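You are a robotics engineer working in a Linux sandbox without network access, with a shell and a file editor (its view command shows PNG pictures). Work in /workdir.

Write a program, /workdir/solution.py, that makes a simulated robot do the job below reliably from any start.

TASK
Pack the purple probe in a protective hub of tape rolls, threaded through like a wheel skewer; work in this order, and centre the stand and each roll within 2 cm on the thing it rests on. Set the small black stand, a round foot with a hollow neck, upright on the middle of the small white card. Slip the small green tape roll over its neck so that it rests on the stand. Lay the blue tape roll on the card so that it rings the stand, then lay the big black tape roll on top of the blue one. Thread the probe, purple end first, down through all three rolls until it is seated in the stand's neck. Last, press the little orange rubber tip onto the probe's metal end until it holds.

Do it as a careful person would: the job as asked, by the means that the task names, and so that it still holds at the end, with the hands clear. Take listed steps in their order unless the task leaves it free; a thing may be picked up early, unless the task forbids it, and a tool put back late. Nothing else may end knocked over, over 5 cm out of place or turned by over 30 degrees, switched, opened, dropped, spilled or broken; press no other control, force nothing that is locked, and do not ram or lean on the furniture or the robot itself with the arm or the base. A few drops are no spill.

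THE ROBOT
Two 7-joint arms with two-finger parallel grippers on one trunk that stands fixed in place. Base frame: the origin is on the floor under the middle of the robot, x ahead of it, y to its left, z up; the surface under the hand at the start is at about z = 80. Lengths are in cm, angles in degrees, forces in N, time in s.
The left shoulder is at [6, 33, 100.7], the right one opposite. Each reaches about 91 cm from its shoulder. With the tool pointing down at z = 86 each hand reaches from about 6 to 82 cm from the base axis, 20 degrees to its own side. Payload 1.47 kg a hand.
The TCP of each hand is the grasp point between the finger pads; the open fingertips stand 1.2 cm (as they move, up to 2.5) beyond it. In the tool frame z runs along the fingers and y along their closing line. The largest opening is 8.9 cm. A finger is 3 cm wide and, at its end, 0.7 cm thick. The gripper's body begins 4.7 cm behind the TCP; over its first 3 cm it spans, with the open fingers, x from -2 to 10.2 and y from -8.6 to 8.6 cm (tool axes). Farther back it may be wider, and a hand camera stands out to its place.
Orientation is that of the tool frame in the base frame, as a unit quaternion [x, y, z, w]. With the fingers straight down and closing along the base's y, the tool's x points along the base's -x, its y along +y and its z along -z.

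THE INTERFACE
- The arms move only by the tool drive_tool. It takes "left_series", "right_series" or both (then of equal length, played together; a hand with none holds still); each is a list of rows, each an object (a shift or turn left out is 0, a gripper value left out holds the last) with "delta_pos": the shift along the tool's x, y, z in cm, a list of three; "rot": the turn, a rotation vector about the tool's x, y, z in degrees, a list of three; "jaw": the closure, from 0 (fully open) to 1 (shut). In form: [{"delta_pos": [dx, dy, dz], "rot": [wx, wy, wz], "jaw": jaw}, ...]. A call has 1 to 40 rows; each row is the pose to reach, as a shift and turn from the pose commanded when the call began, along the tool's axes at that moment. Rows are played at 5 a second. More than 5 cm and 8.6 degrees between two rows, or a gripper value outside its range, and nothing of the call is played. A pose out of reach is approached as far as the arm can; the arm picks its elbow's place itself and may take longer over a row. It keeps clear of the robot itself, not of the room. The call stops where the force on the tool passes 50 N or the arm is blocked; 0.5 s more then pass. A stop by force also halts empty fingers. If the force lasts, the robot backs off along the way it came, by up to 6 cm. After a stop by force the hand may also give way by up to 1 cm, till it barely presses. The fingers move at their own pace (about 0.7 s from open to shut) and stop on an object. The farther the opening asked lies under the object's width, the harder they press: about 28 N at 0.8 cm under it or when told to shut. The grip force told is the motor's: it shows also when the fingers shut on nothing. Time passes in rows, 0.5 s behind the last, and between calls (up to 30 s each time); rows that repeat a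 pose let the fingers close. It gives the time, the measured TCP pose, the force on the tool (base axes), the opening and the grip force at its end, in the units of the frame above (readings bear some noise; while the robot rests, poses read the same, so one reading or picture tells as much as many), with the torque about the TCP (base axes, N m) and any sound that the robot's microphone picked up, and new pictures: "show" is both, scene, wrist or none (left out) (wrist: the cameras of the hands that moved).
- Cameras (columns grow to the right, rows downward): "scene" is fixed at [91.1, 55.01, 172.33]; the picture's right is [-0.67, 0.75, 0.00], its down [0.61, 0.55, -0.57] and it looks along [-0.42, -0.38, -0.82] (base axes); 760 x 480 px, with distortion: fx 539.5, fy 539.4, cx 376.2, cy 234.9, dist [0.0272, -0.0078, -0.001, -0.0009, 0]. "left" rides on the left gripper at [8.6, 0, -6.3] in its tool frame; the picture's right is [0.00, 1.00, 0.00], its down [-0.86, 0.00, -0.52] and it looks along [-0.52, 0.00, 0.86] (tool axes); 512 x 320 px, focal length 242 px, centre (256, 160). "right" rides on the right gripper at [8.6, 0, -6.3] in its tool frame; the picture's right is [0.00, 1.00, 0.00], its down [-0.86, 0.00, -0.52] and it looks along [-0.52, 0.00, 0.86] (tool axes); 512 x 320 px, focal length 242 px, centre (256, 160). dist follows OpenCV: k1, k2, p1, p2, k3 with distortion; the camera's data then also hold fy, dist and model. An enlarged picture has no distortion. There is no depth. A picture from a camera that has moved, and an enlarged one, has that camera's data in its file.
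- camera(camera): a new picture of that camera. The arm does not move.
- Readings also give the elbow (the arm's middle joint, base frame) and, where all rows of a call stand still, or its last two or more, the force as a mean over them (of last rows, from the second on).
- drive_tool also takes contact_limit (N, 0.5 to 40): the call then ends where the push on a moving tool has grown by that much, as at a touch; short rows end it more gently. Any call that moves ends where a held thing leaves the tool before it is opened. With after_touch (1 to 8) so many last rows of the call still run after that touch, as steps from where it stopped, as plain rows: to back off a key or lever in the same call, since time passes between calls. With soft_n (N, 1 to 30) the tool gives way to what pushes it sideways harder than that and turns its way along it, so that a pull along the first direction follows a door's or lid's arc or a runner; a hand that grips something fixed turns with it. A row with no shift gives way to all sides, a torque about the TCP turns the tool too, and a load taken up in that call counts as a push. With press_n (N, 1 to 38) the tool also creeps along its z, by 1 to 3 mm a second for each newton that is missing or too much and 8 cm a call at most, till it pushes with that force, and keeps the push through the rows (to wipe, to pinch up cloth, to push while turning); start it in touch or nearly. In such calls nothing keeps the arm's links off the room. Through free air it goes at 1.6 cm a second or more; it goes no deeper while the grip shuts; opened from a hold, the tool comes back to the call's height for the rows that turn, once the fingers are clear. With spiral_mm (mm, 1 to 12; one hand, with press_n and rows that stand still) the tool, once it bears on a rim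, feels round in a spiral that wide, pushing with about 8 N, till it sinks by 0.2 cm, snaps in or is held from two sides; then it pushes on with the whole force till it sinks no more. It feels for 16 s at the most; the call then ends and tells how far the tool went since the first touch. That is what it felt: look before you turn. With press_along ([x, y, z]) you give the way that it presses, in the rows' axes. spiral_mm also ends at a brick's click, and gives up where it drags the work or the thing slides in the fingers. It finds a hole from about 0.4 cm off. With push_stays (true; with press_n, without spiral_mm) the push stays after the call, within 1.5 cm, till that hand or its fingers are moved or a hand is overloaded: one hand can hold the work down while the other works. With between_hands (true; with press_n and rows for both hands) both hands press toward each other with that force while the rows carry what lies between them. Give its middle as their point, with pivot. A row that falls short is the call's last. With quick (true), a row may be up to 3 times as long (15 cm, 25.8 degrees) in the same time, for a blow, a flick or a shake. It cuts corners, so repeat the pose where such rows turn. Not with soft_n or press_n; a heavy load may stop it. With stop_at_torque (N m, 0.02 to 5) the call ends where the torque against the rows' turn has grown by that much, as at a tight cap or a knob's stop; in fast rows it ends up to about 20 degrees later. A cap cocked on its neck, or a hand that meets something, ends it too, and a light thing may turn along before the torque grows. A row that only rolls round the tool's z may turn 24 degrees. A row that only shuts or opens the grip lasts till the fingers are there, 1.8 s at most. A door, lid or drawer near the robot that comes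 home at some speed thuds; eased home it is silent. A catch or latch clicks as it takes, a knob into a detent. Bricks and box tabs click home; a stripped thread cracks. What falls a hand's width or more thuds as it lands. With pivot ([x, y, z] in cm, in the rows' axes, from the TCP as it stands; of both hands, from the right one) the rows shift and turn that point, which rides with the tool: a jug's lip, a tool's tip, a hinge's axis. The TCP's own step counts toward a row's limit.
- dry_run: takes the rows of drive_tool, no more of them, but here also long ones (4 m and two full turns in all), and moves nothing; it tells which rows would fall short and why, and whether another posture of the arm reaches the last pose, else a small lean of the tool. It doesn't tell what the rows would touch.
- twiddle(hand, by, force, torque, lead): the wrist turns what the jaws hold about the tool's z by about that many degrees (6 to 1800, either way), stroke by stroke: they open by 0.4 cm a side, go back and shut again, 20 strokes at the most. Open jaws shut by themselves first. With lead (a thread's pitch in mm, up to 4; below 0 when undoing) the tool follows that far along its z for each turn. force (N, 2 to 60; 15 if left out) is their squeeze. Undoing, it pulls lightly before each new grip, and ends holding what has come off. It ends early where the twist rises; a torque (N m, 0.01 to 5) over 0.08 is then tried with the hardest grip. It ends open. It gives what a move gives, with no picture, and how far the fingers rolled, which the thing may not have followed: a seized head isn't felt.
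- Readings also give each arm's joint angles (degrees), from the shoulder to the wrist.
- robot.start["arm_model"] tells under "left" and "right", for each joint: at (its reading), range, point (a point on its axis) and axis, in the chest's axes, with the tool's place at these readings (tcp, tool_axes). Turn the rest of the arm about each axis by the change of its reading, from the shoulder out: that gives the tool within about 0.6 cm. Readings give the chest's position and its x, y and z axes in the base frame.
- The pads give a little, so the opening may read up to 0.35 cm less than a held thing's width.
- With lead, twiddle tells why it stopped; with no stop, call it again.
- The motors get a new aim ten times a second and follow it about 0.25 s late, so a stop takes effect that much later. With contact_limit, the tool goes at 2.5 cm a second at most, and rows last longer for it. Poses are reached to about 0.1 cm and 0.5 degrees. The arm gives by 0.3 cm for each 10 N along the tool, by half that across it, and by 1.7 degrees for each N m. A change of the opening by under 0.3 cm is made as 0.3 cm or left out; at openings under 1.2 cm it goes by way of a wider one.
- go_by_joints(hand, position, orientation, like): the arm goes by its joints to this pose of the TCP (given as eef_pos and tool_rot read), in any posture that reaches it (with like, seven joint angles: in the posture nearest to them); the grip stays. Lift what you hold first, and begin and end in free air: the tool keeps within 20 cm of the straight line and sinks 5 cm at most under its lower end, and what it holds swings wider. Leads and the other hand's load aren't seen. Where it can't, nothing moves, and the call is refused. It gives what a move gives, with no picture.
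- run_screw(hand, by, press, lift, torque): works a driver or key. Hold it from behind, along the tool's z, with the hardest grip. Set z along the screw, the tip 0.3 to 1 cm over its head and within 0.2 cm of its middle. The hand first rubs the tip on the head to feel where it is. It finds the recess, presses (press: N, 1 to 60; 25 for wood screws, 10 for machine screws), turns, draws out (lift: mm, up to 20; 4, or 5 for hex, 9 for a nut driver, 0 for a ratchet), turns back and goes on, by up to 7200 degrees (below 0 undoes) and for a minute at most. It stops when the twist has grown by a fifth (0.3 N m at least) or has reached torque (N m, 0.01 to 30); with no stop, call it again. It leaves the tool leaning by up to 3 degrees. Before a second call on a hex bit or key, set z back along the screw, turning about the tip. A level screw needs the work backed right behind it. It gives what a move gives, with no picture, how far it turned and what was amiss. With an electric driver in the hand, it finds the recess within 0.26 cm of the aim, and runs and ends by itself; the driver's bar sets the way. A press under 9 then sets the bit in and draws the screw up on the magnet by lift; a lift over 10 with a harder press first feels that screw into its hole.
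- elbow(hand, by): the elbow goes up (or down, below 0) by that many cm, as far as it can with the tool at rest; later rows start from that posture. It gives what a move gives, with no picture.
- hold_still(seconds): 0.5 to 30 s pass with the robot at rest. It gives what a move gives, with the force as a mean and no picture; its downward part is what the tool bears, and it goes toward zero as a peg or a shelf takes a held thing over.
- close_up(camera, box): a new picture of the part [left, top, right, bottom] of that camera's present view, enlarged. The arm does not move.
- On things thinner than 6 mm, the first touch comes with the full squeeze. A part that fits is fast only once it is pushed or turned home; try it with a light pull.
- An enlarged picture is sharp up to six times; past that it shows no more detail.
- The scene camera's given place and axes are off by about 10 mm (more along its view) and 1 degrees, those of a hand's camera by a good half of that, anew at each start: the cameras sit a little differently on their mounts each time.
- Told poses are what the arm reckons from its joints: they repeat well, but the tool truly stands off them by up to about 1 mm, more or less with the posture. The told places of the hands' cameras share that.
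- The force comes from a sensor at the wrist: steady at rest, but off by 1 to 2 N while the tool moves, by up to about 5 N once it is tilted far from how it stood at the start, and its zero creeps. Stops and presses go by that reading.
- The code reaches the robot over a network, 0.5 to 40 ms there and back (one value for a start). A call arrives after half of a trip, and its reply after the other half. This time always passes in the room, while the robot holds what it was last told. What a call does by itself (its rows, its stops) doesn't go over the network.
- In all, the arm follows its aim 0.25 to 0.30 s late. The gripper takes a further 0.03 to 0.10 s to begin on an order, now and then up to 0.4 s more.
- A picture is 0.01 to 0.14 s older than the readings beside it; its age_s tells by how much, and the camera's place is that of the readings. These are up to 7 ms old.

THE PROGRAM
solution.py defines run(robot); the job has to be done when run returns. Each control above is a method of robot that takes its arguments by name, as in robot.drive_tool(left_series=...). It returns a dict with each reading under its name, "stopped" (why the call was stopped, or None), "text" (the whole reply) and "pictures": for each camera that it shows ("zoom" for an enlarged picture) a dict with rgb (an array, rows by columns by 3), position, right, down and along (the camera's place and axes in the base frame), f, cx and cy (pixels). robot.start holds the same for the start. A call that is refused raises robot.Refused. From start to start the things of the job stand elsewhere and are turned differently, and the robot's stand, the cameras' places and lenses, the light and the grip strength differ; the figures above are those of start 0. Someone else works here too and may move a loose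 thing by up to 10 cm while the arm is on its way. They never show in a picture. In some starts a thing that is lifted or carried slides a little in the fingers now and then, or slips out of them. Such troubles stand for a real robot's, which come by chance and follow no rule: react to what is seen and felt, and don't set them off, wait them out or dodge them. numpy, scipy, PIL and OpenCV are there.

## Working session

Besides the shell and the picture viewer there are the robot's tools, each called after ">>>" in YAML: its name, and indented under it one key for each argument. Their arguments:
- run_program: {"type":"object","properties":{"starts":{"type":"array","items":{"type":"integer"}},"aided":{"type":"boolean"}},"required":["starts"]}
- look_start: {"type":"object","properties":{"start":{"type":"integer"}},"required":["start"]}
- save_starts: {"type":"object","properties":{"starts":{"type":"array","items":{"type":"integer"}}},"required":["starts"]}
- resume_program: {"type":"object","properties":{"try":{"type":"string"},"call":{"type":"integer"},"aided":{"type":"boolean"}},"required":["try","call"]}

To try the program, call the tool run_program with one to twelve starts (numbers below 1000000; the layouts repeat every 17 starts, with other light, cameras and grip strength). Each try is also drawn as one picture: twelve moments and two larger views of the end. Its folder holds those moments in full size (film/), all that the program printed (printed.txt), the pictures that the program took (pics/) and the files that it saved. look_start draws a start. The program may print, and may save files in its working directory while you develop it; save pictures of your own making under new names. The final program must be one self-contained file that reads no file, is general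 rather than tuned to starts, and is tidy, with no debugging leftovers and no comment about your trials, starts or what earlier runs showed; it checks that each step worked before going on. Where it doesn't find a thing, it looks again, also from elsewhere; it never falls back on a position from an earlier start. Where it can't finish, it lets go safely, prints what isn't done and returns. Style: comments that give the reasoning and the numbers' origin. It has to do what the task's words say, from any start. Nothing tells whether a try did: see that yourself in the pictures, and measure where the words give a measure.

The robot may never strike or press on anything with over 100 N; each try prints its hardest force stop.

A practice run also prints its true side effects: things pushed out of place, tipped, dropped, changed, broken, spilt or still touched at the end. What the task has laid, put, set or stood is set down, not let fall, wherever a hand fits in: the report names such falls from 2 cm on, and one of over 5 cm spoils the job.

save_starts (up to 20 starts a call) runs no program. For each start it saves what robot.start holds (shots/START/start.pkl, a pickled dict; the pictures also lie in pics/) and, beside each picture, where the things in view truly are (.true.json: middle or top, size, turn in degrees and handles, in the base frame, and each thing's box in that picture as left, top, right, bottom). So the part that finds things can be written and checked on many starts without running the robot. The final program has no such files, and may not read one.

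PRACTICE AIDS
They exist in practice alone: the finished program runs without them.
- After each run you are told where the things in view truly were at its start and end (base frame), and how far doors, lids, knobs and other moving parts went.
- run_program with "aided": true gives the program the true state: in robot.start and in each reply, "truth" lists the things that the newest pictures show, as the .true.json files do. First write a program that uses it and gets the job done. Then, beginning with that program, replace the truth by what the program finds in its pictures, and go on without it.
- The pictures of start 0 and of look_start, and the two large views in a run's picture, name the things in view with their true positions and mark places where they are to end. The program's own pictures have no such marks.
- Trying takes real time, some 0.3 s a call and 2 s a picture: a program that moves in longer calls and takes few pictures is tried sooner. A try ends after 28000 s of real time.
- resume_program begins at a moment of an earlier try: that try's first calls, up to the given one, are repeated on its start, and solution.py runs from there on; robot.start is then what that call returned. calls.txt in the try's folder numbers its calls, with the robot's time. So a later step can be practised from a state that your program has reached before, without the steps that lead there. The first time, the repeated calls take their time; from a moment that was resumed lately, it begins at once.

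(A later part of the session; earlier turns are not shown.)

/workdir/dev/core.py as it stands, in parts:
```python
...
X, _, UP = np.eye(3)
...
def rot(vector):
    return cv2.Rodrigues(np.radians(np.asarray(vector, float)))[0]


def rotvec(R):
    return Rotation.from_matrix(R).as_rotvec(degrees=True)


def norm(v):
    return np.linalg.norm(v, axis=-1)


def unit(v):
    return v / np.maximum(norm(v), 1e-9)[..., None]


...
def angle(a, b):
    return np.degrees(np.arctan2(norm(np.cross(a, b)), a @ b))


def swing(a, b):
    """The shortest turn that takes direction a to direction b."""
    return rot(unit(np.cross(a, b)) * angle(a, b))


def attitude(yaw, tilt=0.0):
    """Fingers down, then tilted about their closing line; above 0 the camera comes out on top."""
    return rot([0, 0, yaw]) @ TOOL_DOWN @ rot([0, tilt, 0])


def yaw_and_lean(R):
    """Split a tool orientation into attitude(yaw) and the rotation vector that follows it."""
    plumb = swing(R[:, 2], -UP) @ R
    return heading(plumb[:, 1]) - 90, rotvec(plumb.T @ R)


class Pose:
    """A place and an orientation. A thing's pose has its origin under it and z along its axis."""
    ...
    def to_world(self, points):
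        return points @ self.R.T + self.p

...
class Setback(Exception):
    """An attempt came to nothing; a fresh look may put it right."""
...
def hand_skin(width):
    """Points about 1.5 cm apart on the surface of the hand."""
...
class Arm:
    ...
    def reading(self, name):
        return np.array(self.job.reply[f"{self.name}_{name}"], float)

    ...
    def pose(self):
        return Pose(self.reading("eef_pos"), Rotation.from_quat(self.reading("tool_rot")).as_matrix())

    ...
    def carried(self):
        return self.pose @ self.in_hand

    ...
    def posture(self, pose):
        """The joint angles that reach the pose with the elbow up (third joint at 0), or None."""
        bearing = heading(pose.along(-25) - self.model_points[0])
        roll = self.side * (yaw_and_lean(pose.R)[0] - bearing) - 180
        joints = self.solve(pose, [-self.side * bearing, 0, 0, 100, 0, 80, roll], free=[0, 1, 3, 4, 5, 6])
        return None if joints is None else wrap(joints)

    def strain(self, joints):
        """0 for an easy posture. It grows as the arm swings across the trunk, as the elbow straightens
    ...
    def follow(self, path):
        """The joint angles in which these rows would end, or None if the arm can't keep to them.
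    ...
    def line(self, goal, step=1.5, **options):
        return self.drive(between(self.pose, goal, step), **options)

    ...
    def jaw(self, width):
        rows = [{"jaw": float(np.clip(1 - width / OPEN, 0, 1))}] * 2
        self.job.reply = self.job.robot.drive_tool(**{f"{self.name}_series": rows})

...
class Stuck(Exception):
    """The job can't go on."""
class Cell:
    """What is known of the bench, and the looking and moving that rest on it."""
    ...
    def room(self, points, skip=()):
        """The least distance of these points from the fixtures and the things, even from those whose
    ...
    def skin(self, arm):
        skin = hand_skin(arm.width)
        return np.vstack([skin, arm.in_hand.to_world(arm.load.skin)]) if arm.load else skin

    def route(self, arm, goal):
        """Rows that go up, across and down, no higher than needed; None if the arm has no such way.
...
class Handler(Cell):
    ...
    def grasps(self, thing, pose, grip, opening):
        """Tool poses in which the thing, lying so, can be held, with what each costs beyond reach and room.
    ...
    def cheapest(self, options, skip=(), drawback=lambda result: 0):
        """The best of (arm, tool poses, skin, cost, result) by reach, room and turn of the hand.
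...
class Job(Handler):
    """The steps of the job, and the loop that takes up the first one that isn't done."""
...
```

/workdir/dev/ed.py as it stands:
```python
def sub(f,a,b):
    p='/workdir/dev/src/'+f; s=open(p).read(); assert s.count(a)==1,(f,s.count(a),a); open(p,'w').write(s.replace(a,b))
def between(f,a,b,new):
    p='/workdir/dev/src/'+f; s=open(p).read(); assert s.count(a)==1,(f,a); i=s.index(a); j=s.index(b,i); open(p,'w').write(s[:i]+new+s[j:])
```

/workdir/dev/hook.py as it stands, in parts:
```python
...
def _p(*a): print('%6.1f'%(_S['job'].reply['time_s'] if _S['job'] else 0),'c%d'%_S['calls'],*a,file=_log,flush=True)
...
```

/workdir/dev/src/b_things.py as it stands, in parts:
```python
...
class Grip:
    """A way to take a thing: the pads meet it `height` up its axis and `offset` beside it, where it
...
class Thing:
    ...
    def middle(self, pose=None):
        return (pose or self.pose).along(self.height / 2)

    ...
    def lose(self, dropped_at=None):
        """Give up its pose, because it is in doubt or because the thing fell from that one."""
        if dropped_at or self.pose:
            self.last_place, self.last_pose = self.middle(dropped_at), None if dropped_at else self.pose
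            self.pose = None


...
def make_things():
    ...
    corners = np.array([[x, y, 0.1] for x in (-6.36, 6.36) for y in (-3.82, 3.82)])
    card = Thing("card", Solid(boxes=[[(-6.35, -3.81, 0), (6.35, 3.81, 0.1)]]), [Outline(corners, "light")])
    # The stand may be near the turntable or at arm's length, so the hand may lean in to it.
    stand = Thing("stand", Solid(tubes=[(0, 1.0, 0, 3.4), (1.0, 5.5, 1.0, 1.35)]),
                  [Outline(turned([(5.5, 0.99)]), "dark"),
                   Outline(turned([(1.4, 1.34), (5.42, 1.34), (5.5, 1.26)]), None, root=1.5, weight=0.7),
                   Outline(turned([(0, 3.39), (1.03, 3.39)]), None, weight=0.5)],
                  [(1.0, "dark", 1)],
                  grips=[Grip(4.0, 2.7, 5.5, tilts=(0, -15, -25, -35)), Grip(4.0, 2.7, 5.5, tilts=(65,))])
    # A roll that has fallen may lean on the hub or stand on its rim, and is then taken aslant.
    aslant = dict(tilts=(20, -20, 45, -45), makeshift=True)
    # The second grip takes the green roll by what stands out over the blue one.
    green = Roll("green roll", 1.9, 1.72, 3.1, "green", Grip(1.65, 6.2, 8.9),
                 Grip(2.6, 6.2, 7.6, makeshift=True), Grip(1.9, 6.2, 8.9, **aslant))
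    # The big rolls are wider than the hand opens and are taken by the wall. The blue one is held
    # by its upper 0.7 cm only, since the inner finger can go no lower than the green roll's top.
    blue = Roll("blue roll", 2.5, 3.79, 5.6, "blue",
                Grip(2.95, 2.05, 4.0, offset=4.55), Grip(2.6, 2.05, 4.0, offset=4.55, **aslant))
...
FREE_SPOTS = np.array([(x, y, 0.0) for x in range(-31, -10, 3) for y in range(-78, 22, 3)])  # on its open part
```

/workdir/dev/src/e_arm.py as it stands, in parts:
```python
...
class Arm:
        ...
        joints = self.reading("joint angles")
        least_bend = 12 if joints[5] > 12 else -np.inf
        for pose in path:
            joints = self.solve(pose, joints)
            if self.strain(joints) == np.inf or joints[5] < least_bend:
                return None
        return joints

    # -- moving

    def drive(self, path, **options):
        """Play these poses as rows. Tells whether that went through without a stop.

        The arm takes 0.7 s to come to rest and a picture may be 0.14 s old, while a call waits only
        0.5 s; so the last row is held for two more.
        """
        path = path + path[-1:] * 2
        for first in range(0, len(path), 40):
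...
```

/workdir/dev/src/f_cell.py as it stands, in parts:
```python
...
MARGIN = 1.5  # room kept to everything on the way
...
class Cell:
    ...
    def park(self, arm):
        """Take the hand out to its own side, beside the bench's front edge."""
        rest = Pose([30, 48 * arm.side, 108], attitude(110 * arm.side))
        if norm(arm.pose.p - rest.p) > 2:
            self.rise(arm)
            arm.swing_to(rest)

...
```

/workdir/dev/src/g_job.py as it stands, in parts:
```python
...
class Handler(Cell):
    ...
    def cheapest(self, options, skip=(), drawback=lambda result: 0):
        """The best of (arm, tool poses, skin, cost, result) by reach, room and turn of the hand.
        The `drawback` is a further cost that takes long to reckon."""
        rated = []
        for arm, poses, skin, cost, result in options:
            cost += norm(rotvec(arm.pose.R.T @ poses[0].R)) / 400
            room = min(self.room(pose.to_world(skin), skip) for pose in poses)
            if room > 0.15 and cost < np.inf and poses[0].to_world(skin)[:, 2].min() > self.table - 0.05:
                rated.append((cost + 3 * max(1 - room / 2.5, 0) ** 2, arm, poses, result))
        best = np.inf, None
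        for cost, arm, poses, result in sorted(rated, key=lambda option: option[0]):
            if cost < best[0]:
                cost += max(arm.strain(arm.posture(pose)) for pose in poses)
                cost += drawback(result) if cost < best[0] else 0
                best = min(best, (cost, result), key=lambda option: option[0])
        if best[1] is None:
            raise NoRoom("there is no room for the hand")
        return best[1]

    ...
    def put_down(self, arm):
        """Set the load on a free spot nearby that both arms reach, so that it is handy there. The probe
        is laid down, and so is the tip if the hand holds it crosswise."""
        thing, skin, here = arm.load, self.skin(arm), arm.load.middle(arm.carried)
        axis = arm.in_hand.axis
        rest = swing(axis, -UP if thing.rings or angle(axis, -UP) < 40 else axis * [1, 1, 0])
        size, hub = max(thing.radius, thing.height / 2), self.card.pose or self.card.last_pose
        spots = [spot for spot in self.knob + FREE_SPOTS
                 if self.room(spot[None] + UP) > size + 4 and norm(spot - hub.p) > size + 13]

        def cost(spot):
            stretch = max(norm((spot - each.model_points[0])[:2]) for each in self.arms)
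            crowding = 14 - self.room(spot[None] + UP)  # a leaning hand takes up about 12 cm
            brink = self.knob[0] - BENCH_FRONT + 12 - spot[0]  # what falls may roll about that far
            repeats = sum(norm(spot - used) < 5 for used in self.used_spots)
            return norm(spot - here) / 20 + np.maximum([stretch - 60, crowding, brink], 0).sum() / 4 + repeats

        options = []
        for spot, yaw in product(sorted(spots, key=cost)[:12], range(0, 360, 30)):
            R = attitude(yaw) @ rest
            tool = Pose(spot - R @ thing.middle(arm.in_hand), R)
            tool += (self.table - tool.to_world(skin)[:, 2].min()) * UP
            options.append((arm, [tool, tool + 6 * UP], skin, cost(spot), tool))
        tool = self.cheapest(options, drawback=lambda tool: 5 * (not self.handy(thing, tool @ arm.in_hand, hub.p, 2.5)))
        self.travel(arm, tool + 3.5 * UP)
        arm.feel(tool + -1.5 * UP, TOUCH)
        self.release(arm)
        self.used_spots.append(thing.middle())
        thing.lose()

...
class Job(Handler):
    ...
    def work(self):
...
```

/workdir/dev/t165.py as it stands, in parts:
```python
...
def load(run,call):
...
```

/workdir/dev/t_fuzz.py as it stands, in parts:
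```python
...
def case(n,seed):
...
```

```bash
cd /workdir; grep -l "stand slipped" runs/*/printed.txt | wc -l; ls runs | wc -l; for f in $(grep -l "stand slipped" runs/*/printed.txt); do d=$(dirname $f); echo $d $(grep -a -E "confirm stand|examine stand" $d/log.txt 2>/dev/null | grep -o "tilt [0-9.]*" | awk '{if($2>m)m=$2} END{print "maxtilt",m}') $(tail -1 $f | cut -c1-50); done; cd dev; cat x_drop.py; cat > t_tmp.py <<'EOF'
from t_fuzz import *
job,th,d,h=case(4,6)
print(th.pose.p,th.pose.axis,th.pose.to_world(th.points)[:,2].min())
for tilt in (65,80,90,100,115):
  grip=Grip(4.0,2.7,5.5,tilts=(tilt,))
  for op in (5.5,3.7):
    G=list(job.grasps(th,th.pose,grip,op)); print(tilt,op,len(G))
    for tool,c in G[:6]:
        print('   ',tool.p,tool.axis,'%.2f'%c,'low %.2f'%tool.to_world(hand_skin(op))[:,2].min(),[round(a.strain(a.posture(tool)),1) for a in job.arms])
EOF
python3 t_tmp.py
```

```text
18
256
runs/015_start1 maxtilt 19.0 Stopped: too many attempts came to nothing. Not do
runs/015_start4 maxtilt 6.6 the right arm finds no way
runs/018_start1 maxtilt 43.3 All steps are done.
runs/020_start5 maxtilt 5.7 All steps are done.
runs/022_start20 maxtilt 4.1 All steps are done.
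runs/023_start1 maxtilt 1 All steps are done.
runs/023_start14 maxtilt 1.8 Not done: press the rubber tip onto the probe.
runs/034_start117 maxtilt 6.0 All steps are done.
runs/044_start120 maxtilt 3.4 All steps are done.
runs/045_start140 maxtilt All steps are done.
runs/046_start151 maxtilt 6.1 All steps are done.
runs/047_start161 maxtilt All steps are done.
runs/048_start167 maxtilt All steps are done.
runs/048_start168 maxtilt All steps are done.
runs/048_start172 maxtilt All steps are done.
runs/050_start179 maxtilt 1.5 All steps are done.
runs/058_start207 maxtilt 7.3 All steps are done.
runs/058_start210 maxtilt 2.1 Not done: seat the probe in the neck; press the ru

# forced drops near the hub (development only)
_DROP=__import__('json').load(open('/workdir/dev/drop.json'))
_hover=Job.hover; _done=set()
def _hover2(s,arm,step,yaw):
    th=step.thing
    if th.name not in _done and th.name in _DROP:
        _done.add(th.name)
        rs=np.random.RandomState(int(abs(s.robot.start['left_eef_pos'][0]*1000+s.robot.start['right_eef_pos'][1]*100))%100000+len(th.name)*7+_DROP['seed'])
        d=rs.uniform(*_DROP[th.name]); a=rs.uniform(0,6.28)
        goal=holding(arm.in_hand,step.base(step.lift)+d*np.array([np.cos(a),np.sin(a),0]),yaw)
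        s.travel(arm,goal+UP*0.0) if arm.strain(arm.posture(goal))<np.inf else s.travel(arm,holding(arm.in_hand,step.base(step.lift),yaw))
        print('FORCED DROP %s at %.1f'%(th.name,d)); _p('FORCED DROP',th.name,'%.1f'%d)
        th.lose(arm.carried); arm.load=None; arm.jaw(min(arm.width+1.5,8.9))
        raise Setback('dropped')
    return _hover(s,arm,step,yaw)
Job.hover=_hover2
[44.3 15.6 83.5] [ 0.9 -0.2 -0.4] 80.0
65 5.5 7
    [48.9 15.5 83.9] [-0.8 -0.2 -0.6] 2.16 low 77.63 [0.0, inf]
    [48.9 15.1 83.6] [-0.8 -0.1 -0.6] 1.14 low 77.62 [0.0, inf]
    [48.8 14.8 83.3] [-0.8  0.1 -0.6] 0.43 low 77.58 [0.0, inf]
    [48.8 14.6 82.9] [-0.7  0.2 -0.6] 0.06 low 77.48 [0.0, inf]
    [48.7 14.4 83.3] [-0.7  0.3 -0.6] 0.43 low 77.58 [0.0, inf]
    [48.6 14.1 83.6] [-0.7  0.4 -0.6] 1.14 low 77.62 [0.0, 0.2]
65 3.7 9
    [48.9 15.8 83.7] [-0.8 -0.3 -0.5] 1.94 low 77.18 [0.0, inf]
    [48.9 15.4 83.6] [-0.8 -0.2 -0.6] 1.25 low 77.32 [0.0, inf]
    [48.9 15.1 83.4] [-0.8 -0.1 -0.6] 0.70 low 77.41 [0.0, inf]
    [48.8 14.8 83.2] [-0.8  0.1 -0.6] 0.30 low 77.47 [0.0, inf]
    [48.8 14.6 82.9] [-0.7  0.2 -0.6] 0.06 low 77.48 [0.0, inf]
    [48.7 14.4 83.2] [-0.7  0.3 -0.6] 0.30 low 77.47 [0.0, inf]
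80 5.5 7
    [48.3 15.6 84. ] [-0.6 -0.2 -0.7] 2.10 low 80.37 [0.0, inf]
    [48.4 15.2 83.8] [-0.6 -0.1 -0.8] 1.05 low 80.38 [0.0, inf]
    [48.5 14.9 83.4] [-0.6  0.  -0.8] 0.36 low 80.39 [0.0, inf]
    [48.5 14.6 83. ] [-0.6  0.1 -0.8] 0.02 low 80.39 [0.0, 2.9]
    [48.4 14.4 83.4] [-0.5  0.3 -0.8] 0.36 low 80.39 [0.0, 0.0]
    [48.1 14.2 83.8] [-0.5  0.4 -0.8] 1.05 low 80.38 [0.0, 0.0]
80 3.7 9
    [48.3 15.8 83.9] [-0.6 -0.4 -0.7] 1.89 low 80.00 [0.0, inf]
    [48.4 15.5 83.7] [-0.6 -0.2 -0.7] 1.17 low 80.19 [0.0, inf]
    [48.4 15.1 83.5] [-0.6 -0.1 -0.8] 0.62 low 80.20 [0.0, inf]
    [48.5 14.9 83.3] [-0.6  0.  -0.8] 0.23 low 80.20 [0.0, inf]
    [48.5 14.6 83. ] [-0.6  0.1 -0.8] 0.02 low 80.20 [0.0, 2.9]
    [48.4 14.4 83.3] [-0.5  0.3 -0.8] 0.23 low 80.20 [0.0, 0.0]
90 5.5 7
    [47.9 15.6 84. ] [-0.5 -0.3 -0.8] 1.99 low 80.40 [0.0, inf]
    [48.1 15.2 83.8] [-0.5 -0.2 -0.9] 0.91 low 80.41 [0.0, inf]
    [48.2 14.9 83.4] [-0.4 -0.  -0.9] 0.24 low 80.42 [0.0, inf]
    [48.4 14.7 83. ] [-0.4  0.1 -0.9] 0.00 low 80.42 [0.0, 0.0]
    [48.1 14.5 83.4] [-0.4  0.2 -0.9] 0.24 low 80.42 [0.0, 0.0]
    [47.8 14.3 83.8] [-0.3  0.3 -0.9] 0.91 low 80.41 [0.0, 0.0]
90 3.7 9
    [47.9 15.8 83.9] [-0.5 -0.4 -0.8] 1.78 low 80.20 [0.0, inf]
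    [48.1 15.5 83.7] [-0.5 -0.3 -0.8] 1.04 low 80.20 [0.0, inf]
    [48.2 15.2 83.5] [-0.5 -0.2 -0.9] 0.49 low 80.20 [0.0, inf]
    [48.3 14.9 83.3] [-0.4 -0.  -0.9] 0.13 low 80.20 [0.0, inf]
    [48.4 14.7 83. ] [-0.4  0.1 -0.9] 0.00 low 80.20 [0.0, 0.0]
    [48.2 14.5 83.3] [-0.4  0.2 -0.9] 0.13 low 80.20 [0.0, 0.0]
100 5.5 7
    [47.5 15.6 84. ] [-0.3 -0.3 -0.9] 1.81 low 80.42 [0.0, inf]
    [47.8 15.2 83.7] [-0.3 -0.2 -0.9] 0.70 low 80.43 [0.0, inf]
    [48.  14.9 83.3] [-0.3 -0.1 -1. ] 0.10 low 80.43 [0.0, 0.0]
    [48.2 14.7 83.1] [-0.3  0.1 -1. ] 0.00 low 80.60 [0.0, 0.0]
    [47.9 14.6 83.3] [-0.2  0.2 -1. ] 0.10 low 80.43 [0.0, 0.0]
    [47.6 14.4 83.7] [-0.2  0.3 -0.9] 0.70 low 80.43 [0.0, 0.0]
100 3.7 11
    [47.4 16.2 83.9] [-0.3 -0.5 -0.8] 2.59 low 80.20 [0.0, inf]
    [47.6 15.8 83.8] [-0.3 -0.4 -0.8] 1.60 low 80.20 [0.0, inf]
    [47.8 15.5 83.7] [-0.3 -0.3 -0.9] 0.84 low 80.20 [0.0, inf]
    [47.9 15.2 83.5] [-0.3 -0.2 -0.9] 0.30 low 80.20 [0.0, inf]
    [48.1 14.9 83.2] [-0.3 -0.1 -1. ] 0.03 low 80.21 [0.0, 0.0]
    [48.2 14.7 83.1] [-0.3  0.1 -1. ] 0.00 low 80.37 [0.0, 0.0]
115 5.5 7
    [47.7 15.5 83.7] [-0.1 -0.3 -0.9] 1.30 low 80.39 [0.0, 2.0]
    [47.8 15.2 83.4] [-0.  -0.2 -1. ] 0.22 low 80.42 [0.0, 0.0]
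    [47.9 14.9 83.1] [-0.  -0.1 -1. ] 0.00 low 80.55 [0.0, 0.0]
    [47.8 14.8 83.1] [-0.  0. -1.] 0.00 low 80.96 [0.0, 0.0]
    [47.8 14.6 83.1] [ 0.   0.1 -1. ] 0.00 low 80.55 [0.0, 0.0]
    [47.7 14.5 83.4] [ 0.1  0.2 -1. ] 0.22 low 80.42 [0.0, 0.0]
115 3.7 11
    [47.  16.  83.7] [-0.  -0.6 -0.8] 2.27 low 80.18 [0.0, inf]
    [47.5 15.7 83.5] [-0.1 -0.5 -0.9] 1.08 low 80.17 [0.0, inf]
    [47.8 15.4 83.4] [-0.1 -0.3 -0.9] 0.32 low 80.17 [0.0, 1.8]
    [47.9 15.1 83.2] [-0.  -0.2 -1. ] 0.01 low 80.19 [0.0, 0.0]
    [47.9 14.9 83.1] [-0.  -0.1 -1. ] 0.00 low 80.42 [0.0, 0.0]
    [47.8 14.8 83.1] [-0.  0. -1.] 0.00 low 80.72 [0.0, 0.0]
```

```bash
cd /workdir/dev; python3 - <<'EOF'
from ed import *
sub('b_things.py','''                  grips=[Grip(4.0, 2.7, 5.5, tilts=(0, -15, -25, -35)), Grip(4.0, 2.7, 5.5, tilts=(65,))])''',
'''                  grips=[Grip(4.0, 2.7, 5.5, tilts=(0, -15, -25, -35)),
                         Grip(4.0, 2.7, 5.5, tilts=(90, 65, 105), makeshift=True)])''')
sub('g_job.py','''        rest = swing(axis, -UP if thing.rings or angle(axis, -UP) < 40 else axis * [1, 1, 0])
''','''        lean = rotvec(swing(axis, -UP if thing.rings or angle(axis, -UP) < 40 else axis * [1, 1, 0]))
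        # Past 70 degrees the hand would meet the bench; a toppled stand rocks onto its foot by itself.
        rest = rot(unit(lean) * min(norm(lean), 70))
''')
EOF
python3 build.py; cat > t_tmp.py <<'EOF'
from t_fuzz import *
orig=Cell.travel
def travel(s,arm,goal):
    st=arm.pose; j=arm.reading('joint angles')
    if arm.load and s.route(arm,goal) is None:
            print('NO ROUTE',arm.name,arm.load.name,arm.grip.makeshift,'from',st.p,*yaw_and_lean(st.R),'to',goal.p,*yaw_and_lean(goal.R), sys._getframe(1).f_code.co_name)
            sk=s.skin(arm)
            print('   up  ',[round(float(s.room((st+h*UP).to_world(sk))),2) for h in range(0,14)])
            print('   down',[round(float(s.room((goal+h*UP).to_world(sk))),2) for h in range(0,14)])
            print('   J',j,arm.posture(goal),[arm.follow(between(st,st+8*UP,2)+between(st+8*UP,goal+6*UP,2.5,lw)) for lw in (0,1)])
    return orig(s,arm,goal)
Cell.travel=travel
for n,seed in [(13,2),(7,3),(14,3),(1,5),(5,5),(6,6),(11,11),(3,12)]:
    job,th,d,h=case(n,seed); print('==',n,seed,d,h); job.work()
EOF
python3 t_tmp.py | grep -v ": done" | cut -c1-220
```

```text
== 13 2 [-2.6 -9.3  0.6] 17.91606300394097
NO ROUTE left probe True from [ 46.4 -15.4  84.1] -162.08393699605904 [-0. 33. -0.] to [45.5 13.6 86.6] -150.0 [ 0. 33.  0.] put_down
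   up   [1.9, 1.76, 1.76, 1.76, 1.76, 1.76, 1.8, 2.16, 2.8, 3.52, 4.34, 5.22, 6.13, 7.06]
   down [7.97, 8.22, 8.58, 9.04, 9.58, 10.19, 10.86, 11.58, 12.33, 13.12, 13.83, 14.35, 14.93, 15.55]
   J [ 61.8  35.   -3.3  94.8 -40.9  50.1 104. ] [ 35.9  -1.6   0.  142.1 -53.9  37.9 109.2] [array([ 50.4,  -9.4, -12.5, 139.8, -47.4,  46.4, 100.7]), None]
seat the probe in the neck: not yet
== 7 3 [ 1.9 -9.1  0.3] 43.21196048449693
NO ROUTE left probe True from [ 40.3 -14.7  84.1] -136.78803951550304 [-0. 33. -0.] to [42.1 15.  86.6] -120.00000000000003 [ 0. 33.  0.] put_down
   up   [1.8, 1.66, 1.66, 1.66, 1.66, 1.66, 1.69, 2.03, 2.63, 3.39, 4.23, 5.12, 6.05, 6.99]
   down [4.57, 5.26, 6.04, 6.87, 7.74, 8.64, 9.56, 10.37, 10.74, 11.18, 11.68, 12.25, 12.86, 13.52]
   J [ 65.8  38.4  -0.6  86.7 -32.9  70.1 124.2] [ 41.6   1.7   0.  136.  -39.7  56.7 128.1] [array([ 53.4,  -4.8, -10.4, 132.6, -36.6,  65.6, 122.5]), None]
seat the probe in the neck: not yet
== 14 3 [ -2.3 -11.9   0.5] 96.14436922650661
NO ROUTE right probe True from [44.8 -6.3 84.1] -83.8556307734934 [-0. 33.  0.] to [ 49.9 -15.7  86.6] -210.0 [ 0. 33.  0.] put_down
   up   [0.42, 0.27, 0.27, 0.27, 0.27, 0.27, 0.35, 1.1, 2.05, 3.03, 4.02, 5.02, 6.02, 7.01]
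   down [7.35, 7.9, 8.53, 9.23, 9.81, 10.41, 11.06, 11.38, 11.73, 12.16, 12.65, 13.18, 13.76, 14.39]
   J [   0.2    8.9   25.2  134.7   50.    36.8 -112.3] [ 29.4   2.5   0.  137.8 -55.5  34.7 104.9] [None, None]
seat the probe in the neck: not yet
== 1 5 [-10.9  -5.4   0.1] -2.3811852467801504
NO ROUTE left probe True from [ 37.7 -15.9  84.1] -182.38118524678015 [ 0. 33. -0.] to [47.9 10.1 86.6] -150.0 [ 0. 33. -0.] put_down
   up   [1.35, 1.2, 1.2, 1.2, 1.2, 1.2, 1.25, 1.71, 2.46, 3.33, 4.26, 5.21, 6.18, 7.16]
   down [7.85, 8.19, 8.56, 9.02, 9.56, 10.17, 10.84, 11.56, 12.32, 12.79, 13.26, 13.77, 14.34, 14.94]
   J [ 68.6  23.6  -5.  113.8 -49.1  36.5 100.8] [ 38.2   5.2   0.  133.9 -51.9  40.  108.9] [array([ 55.5,  -1.9, -15.8, 131.9, -45.1,  47. , 100.4]), None]
seat the probe in the neck: not yet
== 5 5 [-4.6  8.4  0. ] -116.53000287173089
NO ROUTE left probe True from [48.9 15.4 84.1] 63.46999712826914 [ 0. 33.  0.] to [ 39.  -14.3  86.6] -180.0 [-0. 33. -0.] put_down
   up   [1.74, 1.6, 1.6, 1.6, 1.6, 1.6, 1.63, 2.02, 2.68, 3.46, 4.29, 5.17, 6.09, 7.03]
   down [11.47, 11.47, 11.47, 11.47, 11.5, 11.62, 11.81, 12.09, 12.44, 12.85, 13.32, 13.85, 14.43, 15.05]
   J [  -4.4   17.1   14.4  120.7   32.8   57.7 -128.3] [ 62.7  20.    0.  114.5 -48.8  40.   99.6] [None, None]
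seat the probe in the neck: not yet
== 6 6 [ 2.1 -6.9  0.1] 1.1748355877185943
NO ROUTE right probe True from [ 51.4 -14.2  84.1] -178.82516441228142 [  0. -33.   0.] to [48.5 12.2 86.6] -210.0 [ -0. -33.   0.] put_down
   up   [0.56, 0.41, 0.41, 0.41, 0.41, 0.41, 0.47, 1.05, 1.89, 2.8, 3.76, 4.73, 5.71, 6.7]
   down [6.73, 6.66, 6.66, 6.66, 6.72, 6.91, 7.25, 7.7, 8.24, 8.72, 9.28, 9.76, 10.31, 10.8]
   J [-11.8  46.   41.8  83.8 -14.3  90.6  30.9] [36.  46.3  0.  69.  30.2 80.9 56.8] [array([11.7, 50.4, 42.7, 65. ,  0.3, 83. , 74.8]), None]
seat the probe in the neck: not yet
== 11 11 [ -4.2 -11.9   0.2] -126.7540177272059
NO ROUTE left probe False from [44.2 -0.2 84. ] 53.24598227279412 [  0. -18.   0.] to [ 50.9  14.5 102.3] 45.0 [-0. 72.  0.] inspect_support
   up   [0.78, 0.64, 0.64, 0.64, 0.64, 0.64, 0.67, 1.09, 1.87, 2.78, 3.74, 4.71, 5.69, 6.68]
   down [7.61, 8.54, 9.48, 10.43, 11.4, 12.36, 13.34, 14.31, 15.29, 16.28, 17.26, 18.25, 19.23, 20.22]
   J [ -1.9  31.2  56.2 112.8 -49.   64.6 -47.3] [  -0.9   36.9    0.    76.1   50.2  120.5 -132. ] [array([-42.6,  59.6,  77.5,  75.2,  13. , 104.8, -98.1]), None]
== 3 12 [7.9 8.4 0. ] 71.79382072628847
NO ROUTE left probe False from [49.5  7.8 84. ] -108.20617927371151 [ -0. -18.  -0.] to [ 43.   -0.9 102.3] 30.000000000000014 [-0. 72.  0.] inspect_support
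   up   [0.15, -0.0, -0.0, -0.0, -0.0, -0.0, 0.11, 0.75, 1.68, 2.66, 3.64, 4.63, 5.63, 6.62]
   down [7.61, 8.54, 9.48, 10.43, 11.4, 12.36, 13.34, 14.31, 15.29, 16.28, 17.26, 18.25, 19.23, 20.22]
   J [-29.3  26.   56.  122.3  -5.2  40.9  99.1] [  18.6   36.3    0.    77.5   53.1  116.9 -129.7] [None, array([   5.3,   35. ,   19.6,   73.3,   48.3,  116. , -119.3])]
```

```bash
cd /workdir/dev; python3 - <<'EOF'
from ed import *
between('f_cell.py','''        Going across, an empty hand stays over''','''    def park(self, arm):''','''        Going across, an empty hand stays over anything that may be loose on the bench, and a load
        over the flat things. Near its ends the way may be as tight as the ends are; but it goes
        across with less than the full margin only for a short hop, or from under an overhang.
        """
        start, skin = arm.pose, self.skin(arm)
        floor = self.table + (3.0 if arm.load else 7.0)
        full = MARGIN + (2.5 if arm.load and arm.grip.makeshift else 0)
        ends = [(end.p, self.room(end.to_world(skin))) for end in (start, goal)]

        def roomy(poses, margin, least):
            for pose in poses:
                needed = min([margin] + [room - 0.1 + 0.1 * norm(pose.p - p) for p, room in ends])
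                if self.room(pose.to_world(skin)) < max(needed, least):
                    return False
            return True

        def passable(poses, margin, room):
            """Straight up or down, the way may narrow to half the room at its foot: rolls overhang."""
            return all(self.room(pose.to_world(skin)) > min(margin, room / 2, room) - 0.1 for pose in poses)

        short = norm(goal.p - start.p) < 6 and norm(rotvec(start.R.T @ goal.R)) < 20
        demands = [(full, 0.1)] if short else [(full, full), (full * 2 / 3, 0.1)]
        heights = min(start.p[2], goal.p[2]) + np.array([0, 1, 2, 3, 4.5, 6, 8, 10, 13, 16, 20])
        for (margin, least), height, long_way in product(demands, heights, (False, True)):
            over_start, over_goal = (end + max(height - end.p[2], 0) * UP for end in (start, goal))
            up = between(start, over_start, 2) if height > start.p[2] else []
            across = between(over_start, over_goal, 2.5, long_way)
            down = between(over_goal, goal, 2) if height > goal.p[2] else []
            high = short or all(pose.to_world(skin)[:, 2].min() >= floor for pose in across[:-1])
            if (high and roomy([over_start, *across], margin, least) and passable(up, margin, ends[0][1])
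                    and passable(down, margin, ends[1][1]) and arm.follow(up + across + down) is not None):
                return up + across + down
        return None

''')
EOF
python3 build.py; echo WITHOUT; python3 t_tmp.py | grep -v ": done" | cut -c1-220; python3 - <<'EOF'
from ed import *
sub('e_arm.py','''    # -- moving
''','''    def gets_to(self, goal):
        """Whether rows alone would take the hand there, turning it one way round or the other."""
        return any(self.follow(between(self.pose, goal, 2.5, long_way)) is not None for long_way in (False, True))

    # -- moving
''')
sub('g_job.py','''        The `drawback` is a further cost that takes long to reckon."""
''','''        A load is best kept low, and a change of posture on the way would take it high up.
        The `drawback` is a further cost that takes long to reckon."""
''')
sub('g_job.py','''                cost += drawback(result) if cost < best[0] else 0
''','''                cost += 3 if cost < best[0] and arm.load and not arm.gets_to(poses[-1]) else 0
                cost += drawback(result) if cost < best[0] else 0
''')
EOF
python3 build.py; echo WITH; python3 t_tmp.py | grep -v ": done" | cut -c1-220
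```

```text
WITHOUT
== 13 2 [-2.6 -9.3  0.6] 17.91606300394097
seat the probe in the neck: not yet
== 7 3 [ 1.9 -9.1  0.3] 43.21196048449693
seat the probe in the neck: not yet
== 14 3 [ -2.3 -11.9   0.5] 96.14436922650661
seat the probe in the neck: not yet
== 1 5 [-10.9  -5.4   0.1] -2.3811852467801504
seat the probe in the neck: not yet
== 5 5 [-4.6  8.4  0. ] -116.53000287173089
seat the probe in the neck: not yet
== 6 6 [ 2.1 -6.9  0.1] 1.1748355877185943
seat the probe in the neck: not yet
== 11 11 [ -4.2 -11.9   0.2] -126.7540177272059
== 3 12 [7.9 8.4 0. ] 71.79382072628847
WITH
== 13 2 [-2.6 -9.3  0.6] 17.91606300394097
seat the probe in the neck: not yet
== 7 3 [ 1.9 -9.1  0.3] 43.21196048449693
seat the probe in the neck: not yet
== 14 3 [ -2.3 -11.9   0.5] 96.14436922650661
seat the probe in the neck: not yet
== 1 5 [-10.9  -5.4   0.1] -2.3811852467801504
seat the probe in the neck: not yet
== 5 5 [-4.6  8.4  0. ] -116.53000287173089
seat the probe in the neck: not yet
== 6 6 [ 2.1 -6.9  0.1] 1.1748355877185943
seat the probe in the neck: not yet
== 11 11 [ -4.2 -11.9   0.2] -126.7540177272059
== 3 12 [7.9 8.4 0. ] 71.79382072628847
```

```bash
cd /workdir/dev; sed -e 's/^if __name__==.__main__.:/if len(sys.argv)>3: Arm.gets_to=lambda s,g: True\n&/' -i t_fuzz.py; (timeout 1700 python3 t_fuzz.py 4 12 > /tmp/k1.txt 2>&1 &); timeout 1700 python3 t_fuzz.py 4 12 no > /tmp/k2.txt 2>&1; sleep 40; echo end
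```

```text
Still running in the background as job /tmp/bash_jobs.1000/1514e5ed7d1f (pid 16131).
```

```bash
sleep 30; cat /tmp/k1.txt | cut -c1-330; echo WITHOUT;  cat /tmp/k2.txt | cut -c1-330
```

```text
6 4 stand [24.9 -1.1] r 25.0 -168 36s {'set the stand on the card: not yet': 1, 'lay the blue roll round the stand: not yet': 1} {}
seed 4 through
seed 5 through
seed 6 through
1 7 rubber tip [17.5 -1.2] r 17.5 108 1s {} {'swing rubber tip': 1}
12 7 stand [13.6 -5.3] r 14.6 41 30s {'set the stand on the card: not yet': 1} {'short:release/back_off/line': 1}
13 7 black roll [ -4.7 -34.4] r 34.7 0 11s {} {'swing probe': 1}
seed 7 through
5 8 stand [22.1 -3.1] r 22.3 0 19s {} {'swing stand': 1}
seed 8 through
0 9 stand [18.1  6.7] r 19.3 -69 11s {'no hand gets at the stand; trying again': 24, "STUCK Stuck('too many attempts came to nothing')": 1} {}
WITHOUT
6 4 stand [24.9 -1.1] r 25.0 -168 35s {'set the stand on the card: not yet': 1, 'lay the blue roll round the stand: not yet': 1} {'swing stand': 1}
seed 4 through
seed 5 through
seed 6 through
1 7 rubber tip [17.5 -1.2] r 17.5 108 1s {} {'swing rubber tip': 1}
12 7 stand [13.6 -5.3] r 14.6 41 31s {'set the stand on the card: not yet': 1} {'short:release/back_off/line': 1}
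13 7 black roll [ -4.7 -34.4] r 34.7 0 11s {} {'swing probe': 1}
seed 7 through
5 8 stand [22.1 -3.1] r 22.3 0 19s {} {'swing stand': 1}
seed 8 through
0 9 stand [18.1  6.7] r 19.3 -69 11s {'no hand gets at the stand; trying again': 24, "STUCK Stuck('too many attempts came to nothing')": 1} {}
```

```bash
pkill -f t_fuzz.py; cd /workdir/dev; python3 - <<'EOF'
from ed import *
sub('b_things.py','tilts=(90, 65, 105), makeshift=True','tilts=(90, 65, 115), makeshift=True')
EOF
cat > x_topple.py <<'EOF'

# forced topple of the stand (development only)
_sd=Job.set_down; _once=[]
def _sd2(s,arm,step):
    th=step.thing
    if th is s.stand and not _once:
        _once.append(1); rs=np.random.RandomState(int(abs(s.robot.start['left_eef_pos'][0]*1000))%100000)
        skin=s.skin(arm); options=[]
        spots=[p for p in s.knob+FREE_SPOTS if s.room(p[None]+UP)>8 and 10<norm(p-s.card.pose.p)<22 and p[0]>s.knob[0]-24]
        rest=rot([0,80,0])@swing(arm.in_hand.axis,-UP)
        for spot,yaw in product(spots,range(0,360,30)):
            R=attitude(yaw)@rest; tool=Pose(spot-R@th.middle(arm.in_hand),R); tool+=(s.table+0.5-tool.to_world(skin)[:,2].min())*UP
            options.append((arm,[tool,tool+6*UP],skin,rs.uniform(0,1),tool))
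        tool=s.cheapest(options); s.travel(arm,tool+3*UP); arm.line(tool)
        print('FORCED TOPPLE'); _p('FORCED TOPPLE',arm.carried.p,arm.carried.axis)
        th.lose(arm.carried); arm.load=None; arm.jaw(5.5); arm.line(arm.pose+-4*arm.pose.axis+6*UP)
        raise Setback('toppled')
    return _sd(s,arm,step)
Job.set_down=_sd2
_ns=Job.next_step
def _ns2(s):
    st=_ns(s)
    if st is s.steps[1]: raise Stuck('experiment over')
    return st
Job.next_step=_ns2
EOF
python3 build.py hook.py x_topple.py; awk 'length>120{print FILENAME": "FNR}' core.py
```

```text
(no output)
```

>>> run_program:
  starts: [3,7,11]
  aided: true

```text
start 3: the program ran to its end; ended at 182 s after 89 calls; force stops 0; side effects: none; picture: runs/061_start3/film.png
truly, at the start (base frame, cm): probe stand middle [61.9, 7.3, 82.7], turned 26.0 degrees; test log card middle [39.9, -3.5, 80.0], turned 28.0 degrees; insulating tape middle [38.7, 9.3, 80.9], turned 133.0 degrees; masking tape middle [54.2, 35.9, 81.2], turned 4.0 degrees; duct tape middle [43.7, -39.3, 82.4], turned -167.0 degrees; touch probe middle [40.6, -15.0, 80.8], turned -90.0 degrees; probe stand well top [61.9, 7.3, 80.8], turned 26.0 degrees; plus jog button middle [64.2, 32.3, 85.6], slid to -0.0 (shut 0.0, open 0.4); minus jog button middle [64.2, 36.3, 85.6], slid to -0.0 (shut 0.0, open 0.4); stop knob middle [69.3, 29.9, 87.9], slid to 0.0 (shut 0.0, open 0.8); rubber tip middle [58.0, -7.0, 81.1], turned -90.0 degrees; home button middle [64.2, 44.7, 85.6], slid to -0.0 (shut 0.0, open 0.4); meter switch middle [66.3, -21.7, 85.7], turned to 60.0 degrees (shut 0.0, open 60.0); angle dial middle [73.1, 35.7, 86.1], turned to 120.0 degrees (shut -120.0, open 120.0); log button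 middle [63.7, -28.5, 85.2], slid to -0.0 (shut 0.0, open 0.4); go button middle [64.2, 48.7, 85.6], slid to -0.0 (shut 0.0, open 0.4)
truly, at the end (base frame, cm): probe stand middle [39.9, -3.6, 82.8], turned 109.0 degrees; test log card middle [39.9, -3.5, 80.0], turned 28.0 degrees; insulating tape middle [38.7, 9.3, 80.9], turned 133.0 degrees; masking tape middle [54.2, 35.9, 81.2], turned 4.0 degrees; duct tape middle [43.7, -39.3, 82.4], turned -167.0 degrees; touch probe middle [40.6, -15.0, 80.8], turned -90.0 degrees; probe stand well top [39.9, -3.6, 80.9], turned 109.0 degrees; go button middle [64.2, 48.7, 85.6], slid to -0.0 (shut 0.0, open 0.4); home button middle [64.2, 44.7, 85.6], slid to -0.0 (shut 0.0, open 0.4); sweep button middle [64.2, 40.7, 85.6], slid to -0.0 (shut 0.0, open 0.4); minus jog button middle [64.2, 36.3, 85.6], slid to -0.0 (shut 0.0, open 0.4); 100 g test weight middle [64.0, -52.5, 82.6], turned -90.0 degrees; 50 g test weight middle [64.0, -49.1, 82.2], turned -90.0 degrees; 20 g test weight middle [64.0, -46.3, 81.9], turned -90.0 degrees; 200 g test weight middle [64.0, -56.5, 83.1], turned -90.0 degrees; weight block middle [64.0, -51.9, 80.8], turned -90.0 degrees
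truly, parts that move: plus jog button slides from 0 (shut) to 4 (open) mm: -0 at the start, -0 to -0 on the way, -0 at the end; minus jog button slides from 0 (shut) to 4 (open) mm: -0 at the start, -0 to -0 on the way, -0 at the end; stop knob slides from 0 (shut) to 8 (open) mm: 0 at the start, 0 to 0 on the way, 0 at the end; home button slides from 0 (shut) to 4 (open) mm: -0 at the start, -0 to -0 on the way, -0 at the end; meter switch turns from 0 (shut) to 60 (open) degrees: 60 at the start, 60 to 60 on the way, 60 at the end; angle dial turns from -120 (shut) to 120 (open) degrees: 120 at the start, 120 to 120 on the way, 120 at the end; log button slides from 0 (shut) to 4 (open) mm: -0 at the start, -0 to -0 on the way, -0 at the end; go button slides from 0 (shut) to 4 (open) mm: -0 at the start, -0 to -0 on the way, -0 at the end
FORCED TOPPLE
toppled; trying again
set the stand on the card: done
Stopped: experiment over.
Not done: slip the green roll over its neck; lay the blue roll round the stand; lay the black roll on the blue one; seat the probe in the neck; press the rubber tip onto the probe.

start 7: the program ran to its end; ended at 161 s after 83 calls; force stops 0; side effects: none; picture: runs/061_start7/film.png
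truly, at the start (base frame, cm): probe stand middle [62.0, 6.7, 82.7], turned 70.0 degrees; test log card middle [41.4, -2.7, 80.0], turned -73.0 degrees; insulating tape middle [46.2, 16.0, 80.9], turned -137.0 degrees; masking tape middle [44.0, 35.7, 81.2], turned 147.0 degrees; duct tape middle [50.1, -46.1, 82.4], turned -144.0 degrees; touch probe middle [40.6, -20.0, 80.8], turned -90.0 degrees; probe stand well top [62.0, 6.7, 80.8], turned 70.0 degrees; plus jog button middle [64.2, 27.3, 85.6], slid to -0.0 (shut 0.0, open 0.4); minus jog button middle [64.2, 31.3, 85.6], slid to -0.0 (shut 0.0, open 0.4); sweep button middle [64.2, 35.7, 85.6], slid to -0.0 (shut 0.0, open 0.4); stop knob middle [69.3, 24.9, 87.9], slid to 0.0 (shut 0.0, open 0.8); rubber tip middle [58.0, -12.0, 81.1], turned -90.0 degrees; speed dial middle [68.9, 37.3, 86.1], turned to 40.0 degrees (shut -40.0, open 40.0); angle dial middle [73.1, 30.7, 86.1], turned to 120.0 degrees (shut -120.0, open 120.0); meter switch middle [66.3, -26.7, 85.7], turned to 60.0 degrees (shut 0.0, open 60.0); log button middle [63.7, -33.5, 85.2], slid to -0.0 (shut 0.0, open 0.4)
truly, at the end (base frame, cm): probe stand middle [41.3, -2.9, 82.8], turned 52.0 degrees; test log card middle [41.4, -2.7, 80.0], turned -73.0 degrees; insulating tape middle [46.2, 16.0, 80.9], turned -137.0 degrees; masking tape middle [44.0, 35.7, 81.2], turned 147.0 degrees; duct tape middle [50.1, -46.1, 82.4], turned -144.0 degrees; touch probe middle [40.6, -20.0, 80.8], turned -90.0 degrees; probe stand well top [41.3, -2.9, 80.9], turned 52.0 degrees; go button middle [64.2, 43.7, 85.6], slid to -0.0 (shut 0.0, open 0.4); home button middle [64.2, 39.7, 85.6], slid to -0.0 (shut 0.0, open 0.4); sweep button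 middle [64.2, 35.7, 85.6], slid to -0.0 (shut 0.0, open 0.4); 20 g test weight middle [64.0, -51.3, 81.9], turned -90.0 degrees; 50 g test weight middle [64.0, -54.1, 82.2], turned -90.0 degrees; log button middle [63.7, -33.5, 85.2], slid to -0.0 (shut 0.0, open 0.4); unit dial middle [66.3, -40.3, 85.7], turned to -40.0 degrees (shut -40.0, open 40.0); 100 g test weight middle [64.0, -57.5, 82.6], turned -90.0 degrees; minus jog button middle [64.2, 31.3, 85.6], slid to -0.0 (shut 0.0, open 0.4)
truly, parts that move: plus jog button slides from 0 (shut) to 4 (open) mm: -0 at the start, -0 to -0 on the way, -0 at the end; minus jog button slides from 0 (shut) to 4 (open) mm: -0 at the start, -0 to -0 on the way, -0 at the end; sweep button slides from 0 (shut) to 4 (open) mm: -0 at the start, -0 to -0 on the way, -0 at the end; stop knob slides from 0 (shut) to 8 (open) mm: 0 at the start, 0 to 0 on the way, 0 at the end; speed dial turns from -40 (shut) to 40 (open) degrees: 40 at the start, 40 to 40 on the way, 40 at the end; angle dial turns from -120 (shut) to 120 (open) degrees: 120 at the start, 120 to 120 on the way, 120 at the end; meter switch turns from 0 (shut) to 60 (open) degrees: 60 at the start, 60 to 60 on the way, 60 at the end; log button slides from 0 (shut) to 4 (open) mm: -0 at the start, -0 to -0 on the way, -0 at the end
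FORCED TOPPLE
toppled; trying again
set the stand on the card: done
Stopped: experiment over.
Not done: slip the green roll over its neck; lay the blue roll round the stand; lay the black roll on the blue one; seat the probe in the neck; press the rubber tip onto the probe.

start 11: the program ran to its end; ended at 183 s after 89 calls; force stops 0; side effects: none; picture: runs/061_start11/film.png
truly, at the start (base frame, cm): probe stand middle [65.4, 11.2, 82.7], turned 25.0 degrees; test log card middle [49.3, 12.9, 80.0], turned 113.0 degrees; insulating tape middle [51.7, 27.4, 80.9], turned 19.0 degrees; masking tape middle [54.6, 41.7, 81.2], turned -151.0 degrees; duct tape middle [43.0, -26.0, 82.4], turned -174.0 degrees; touch probe middle [45.6, -15.0, 80.8], turned -90.0 degrees; probe stand well top [65.4, 11.2, 80.8], turned 25.0 degrees; rubber tip middle [63.0, -7.0, 81.1], turned -90.0 degrees; meter switch middle [71.3, -21.7, 85.7], turned to 60.0 degrees (shut 0.0, open 60.0); log button middle [68.7, -28.5, 85.2], slid to -0.0 (shut 0.0, open 0.4); plus jog button middle [69.2, 32.3, 85.6], slid to -0.0 (shut 0.0, open 0.4); tare button middle [72.5, -26.3, 85.2], slid to -0.0 (shut 0.0, open 0.4); minus jog button middle [69.2, 36.3, 85.6], slid to -0.0 (shut 0.0, open 0.4); clear button middle [72.5, -30.7, 85.2], slid to -0.0 (shut 0.0, open 0.4); sweep button middle [69.2, 40.7, 85.6], slid to -0.0 (shut 0.0, open 0.4); stop knob middle [74.3, 29.9, 87.9], slid to 0.0 (shut 0.0, open 0.8)
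truly, at the end (base frame, cm): probe stand middle [49.3, 13.0, 82.8], turned -14.0 degrees; test log card middle [49.3, 12.9, 80.0], turned 113.0 degrees; insulating tape middle [51.7, 27.4, 80.9], turned 19.0 degrees; masking tape middle [54.6, 41.7, 81.2], turned -151.0 degrees; duct tape middle [43.0, -26.0, 82.4], turned -174.0 degrees; touch probe middle [45.6, -15.0, 80.8], turned -90.0 degrees; probe stand well top [49.3, 13.0, 80.9], turned -14.0 degrees
truly, parts that move: meter switch turns from 0 (shut) to 60 (open) degrees: 60 at the start, 60 to 60 on the way, 60 at the end; log button slides from 0 (shut) to 4 (open) mm: -0 at the start, -0 to -0 on the way, -0 at the end; plus jog button slides from 0 (shut) to 4 (open) mm: -0 at the start, -0 to -0 on the way, -0 at the end; tare button slides from 0 (shut) to 4 (open) mm: -0 at the start, -0 to -0 on the way, -0 at the end; minus jog button slides from 0 (shut) to 4 (open) mm: -0 at the start, -0 to -0 on the way, -0 at the end; clear button slides from 0 (shut) to 4 (open) mm: -0 at the start, -0 to -0 on the way, -0 at the end; sweep button slides from 0 (shut) to 4 (open) mm: -0 at the start, -0 to -0 on the way, -0 at the end; stop knob slides from 0 (shut) to 8 (open) mm: 0 at the start, 0 to 0 on the way, 0 at the end
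FORCED TOPPLE
toppled; trying again
set the stand on the card: done
Stopped: experiment over.
Not done: slip the green roll over its neck; lay the blue roll round the stand; lay the black roll on the blue one; seat the probe in the neck; press the rubber tip onto the probe.
```

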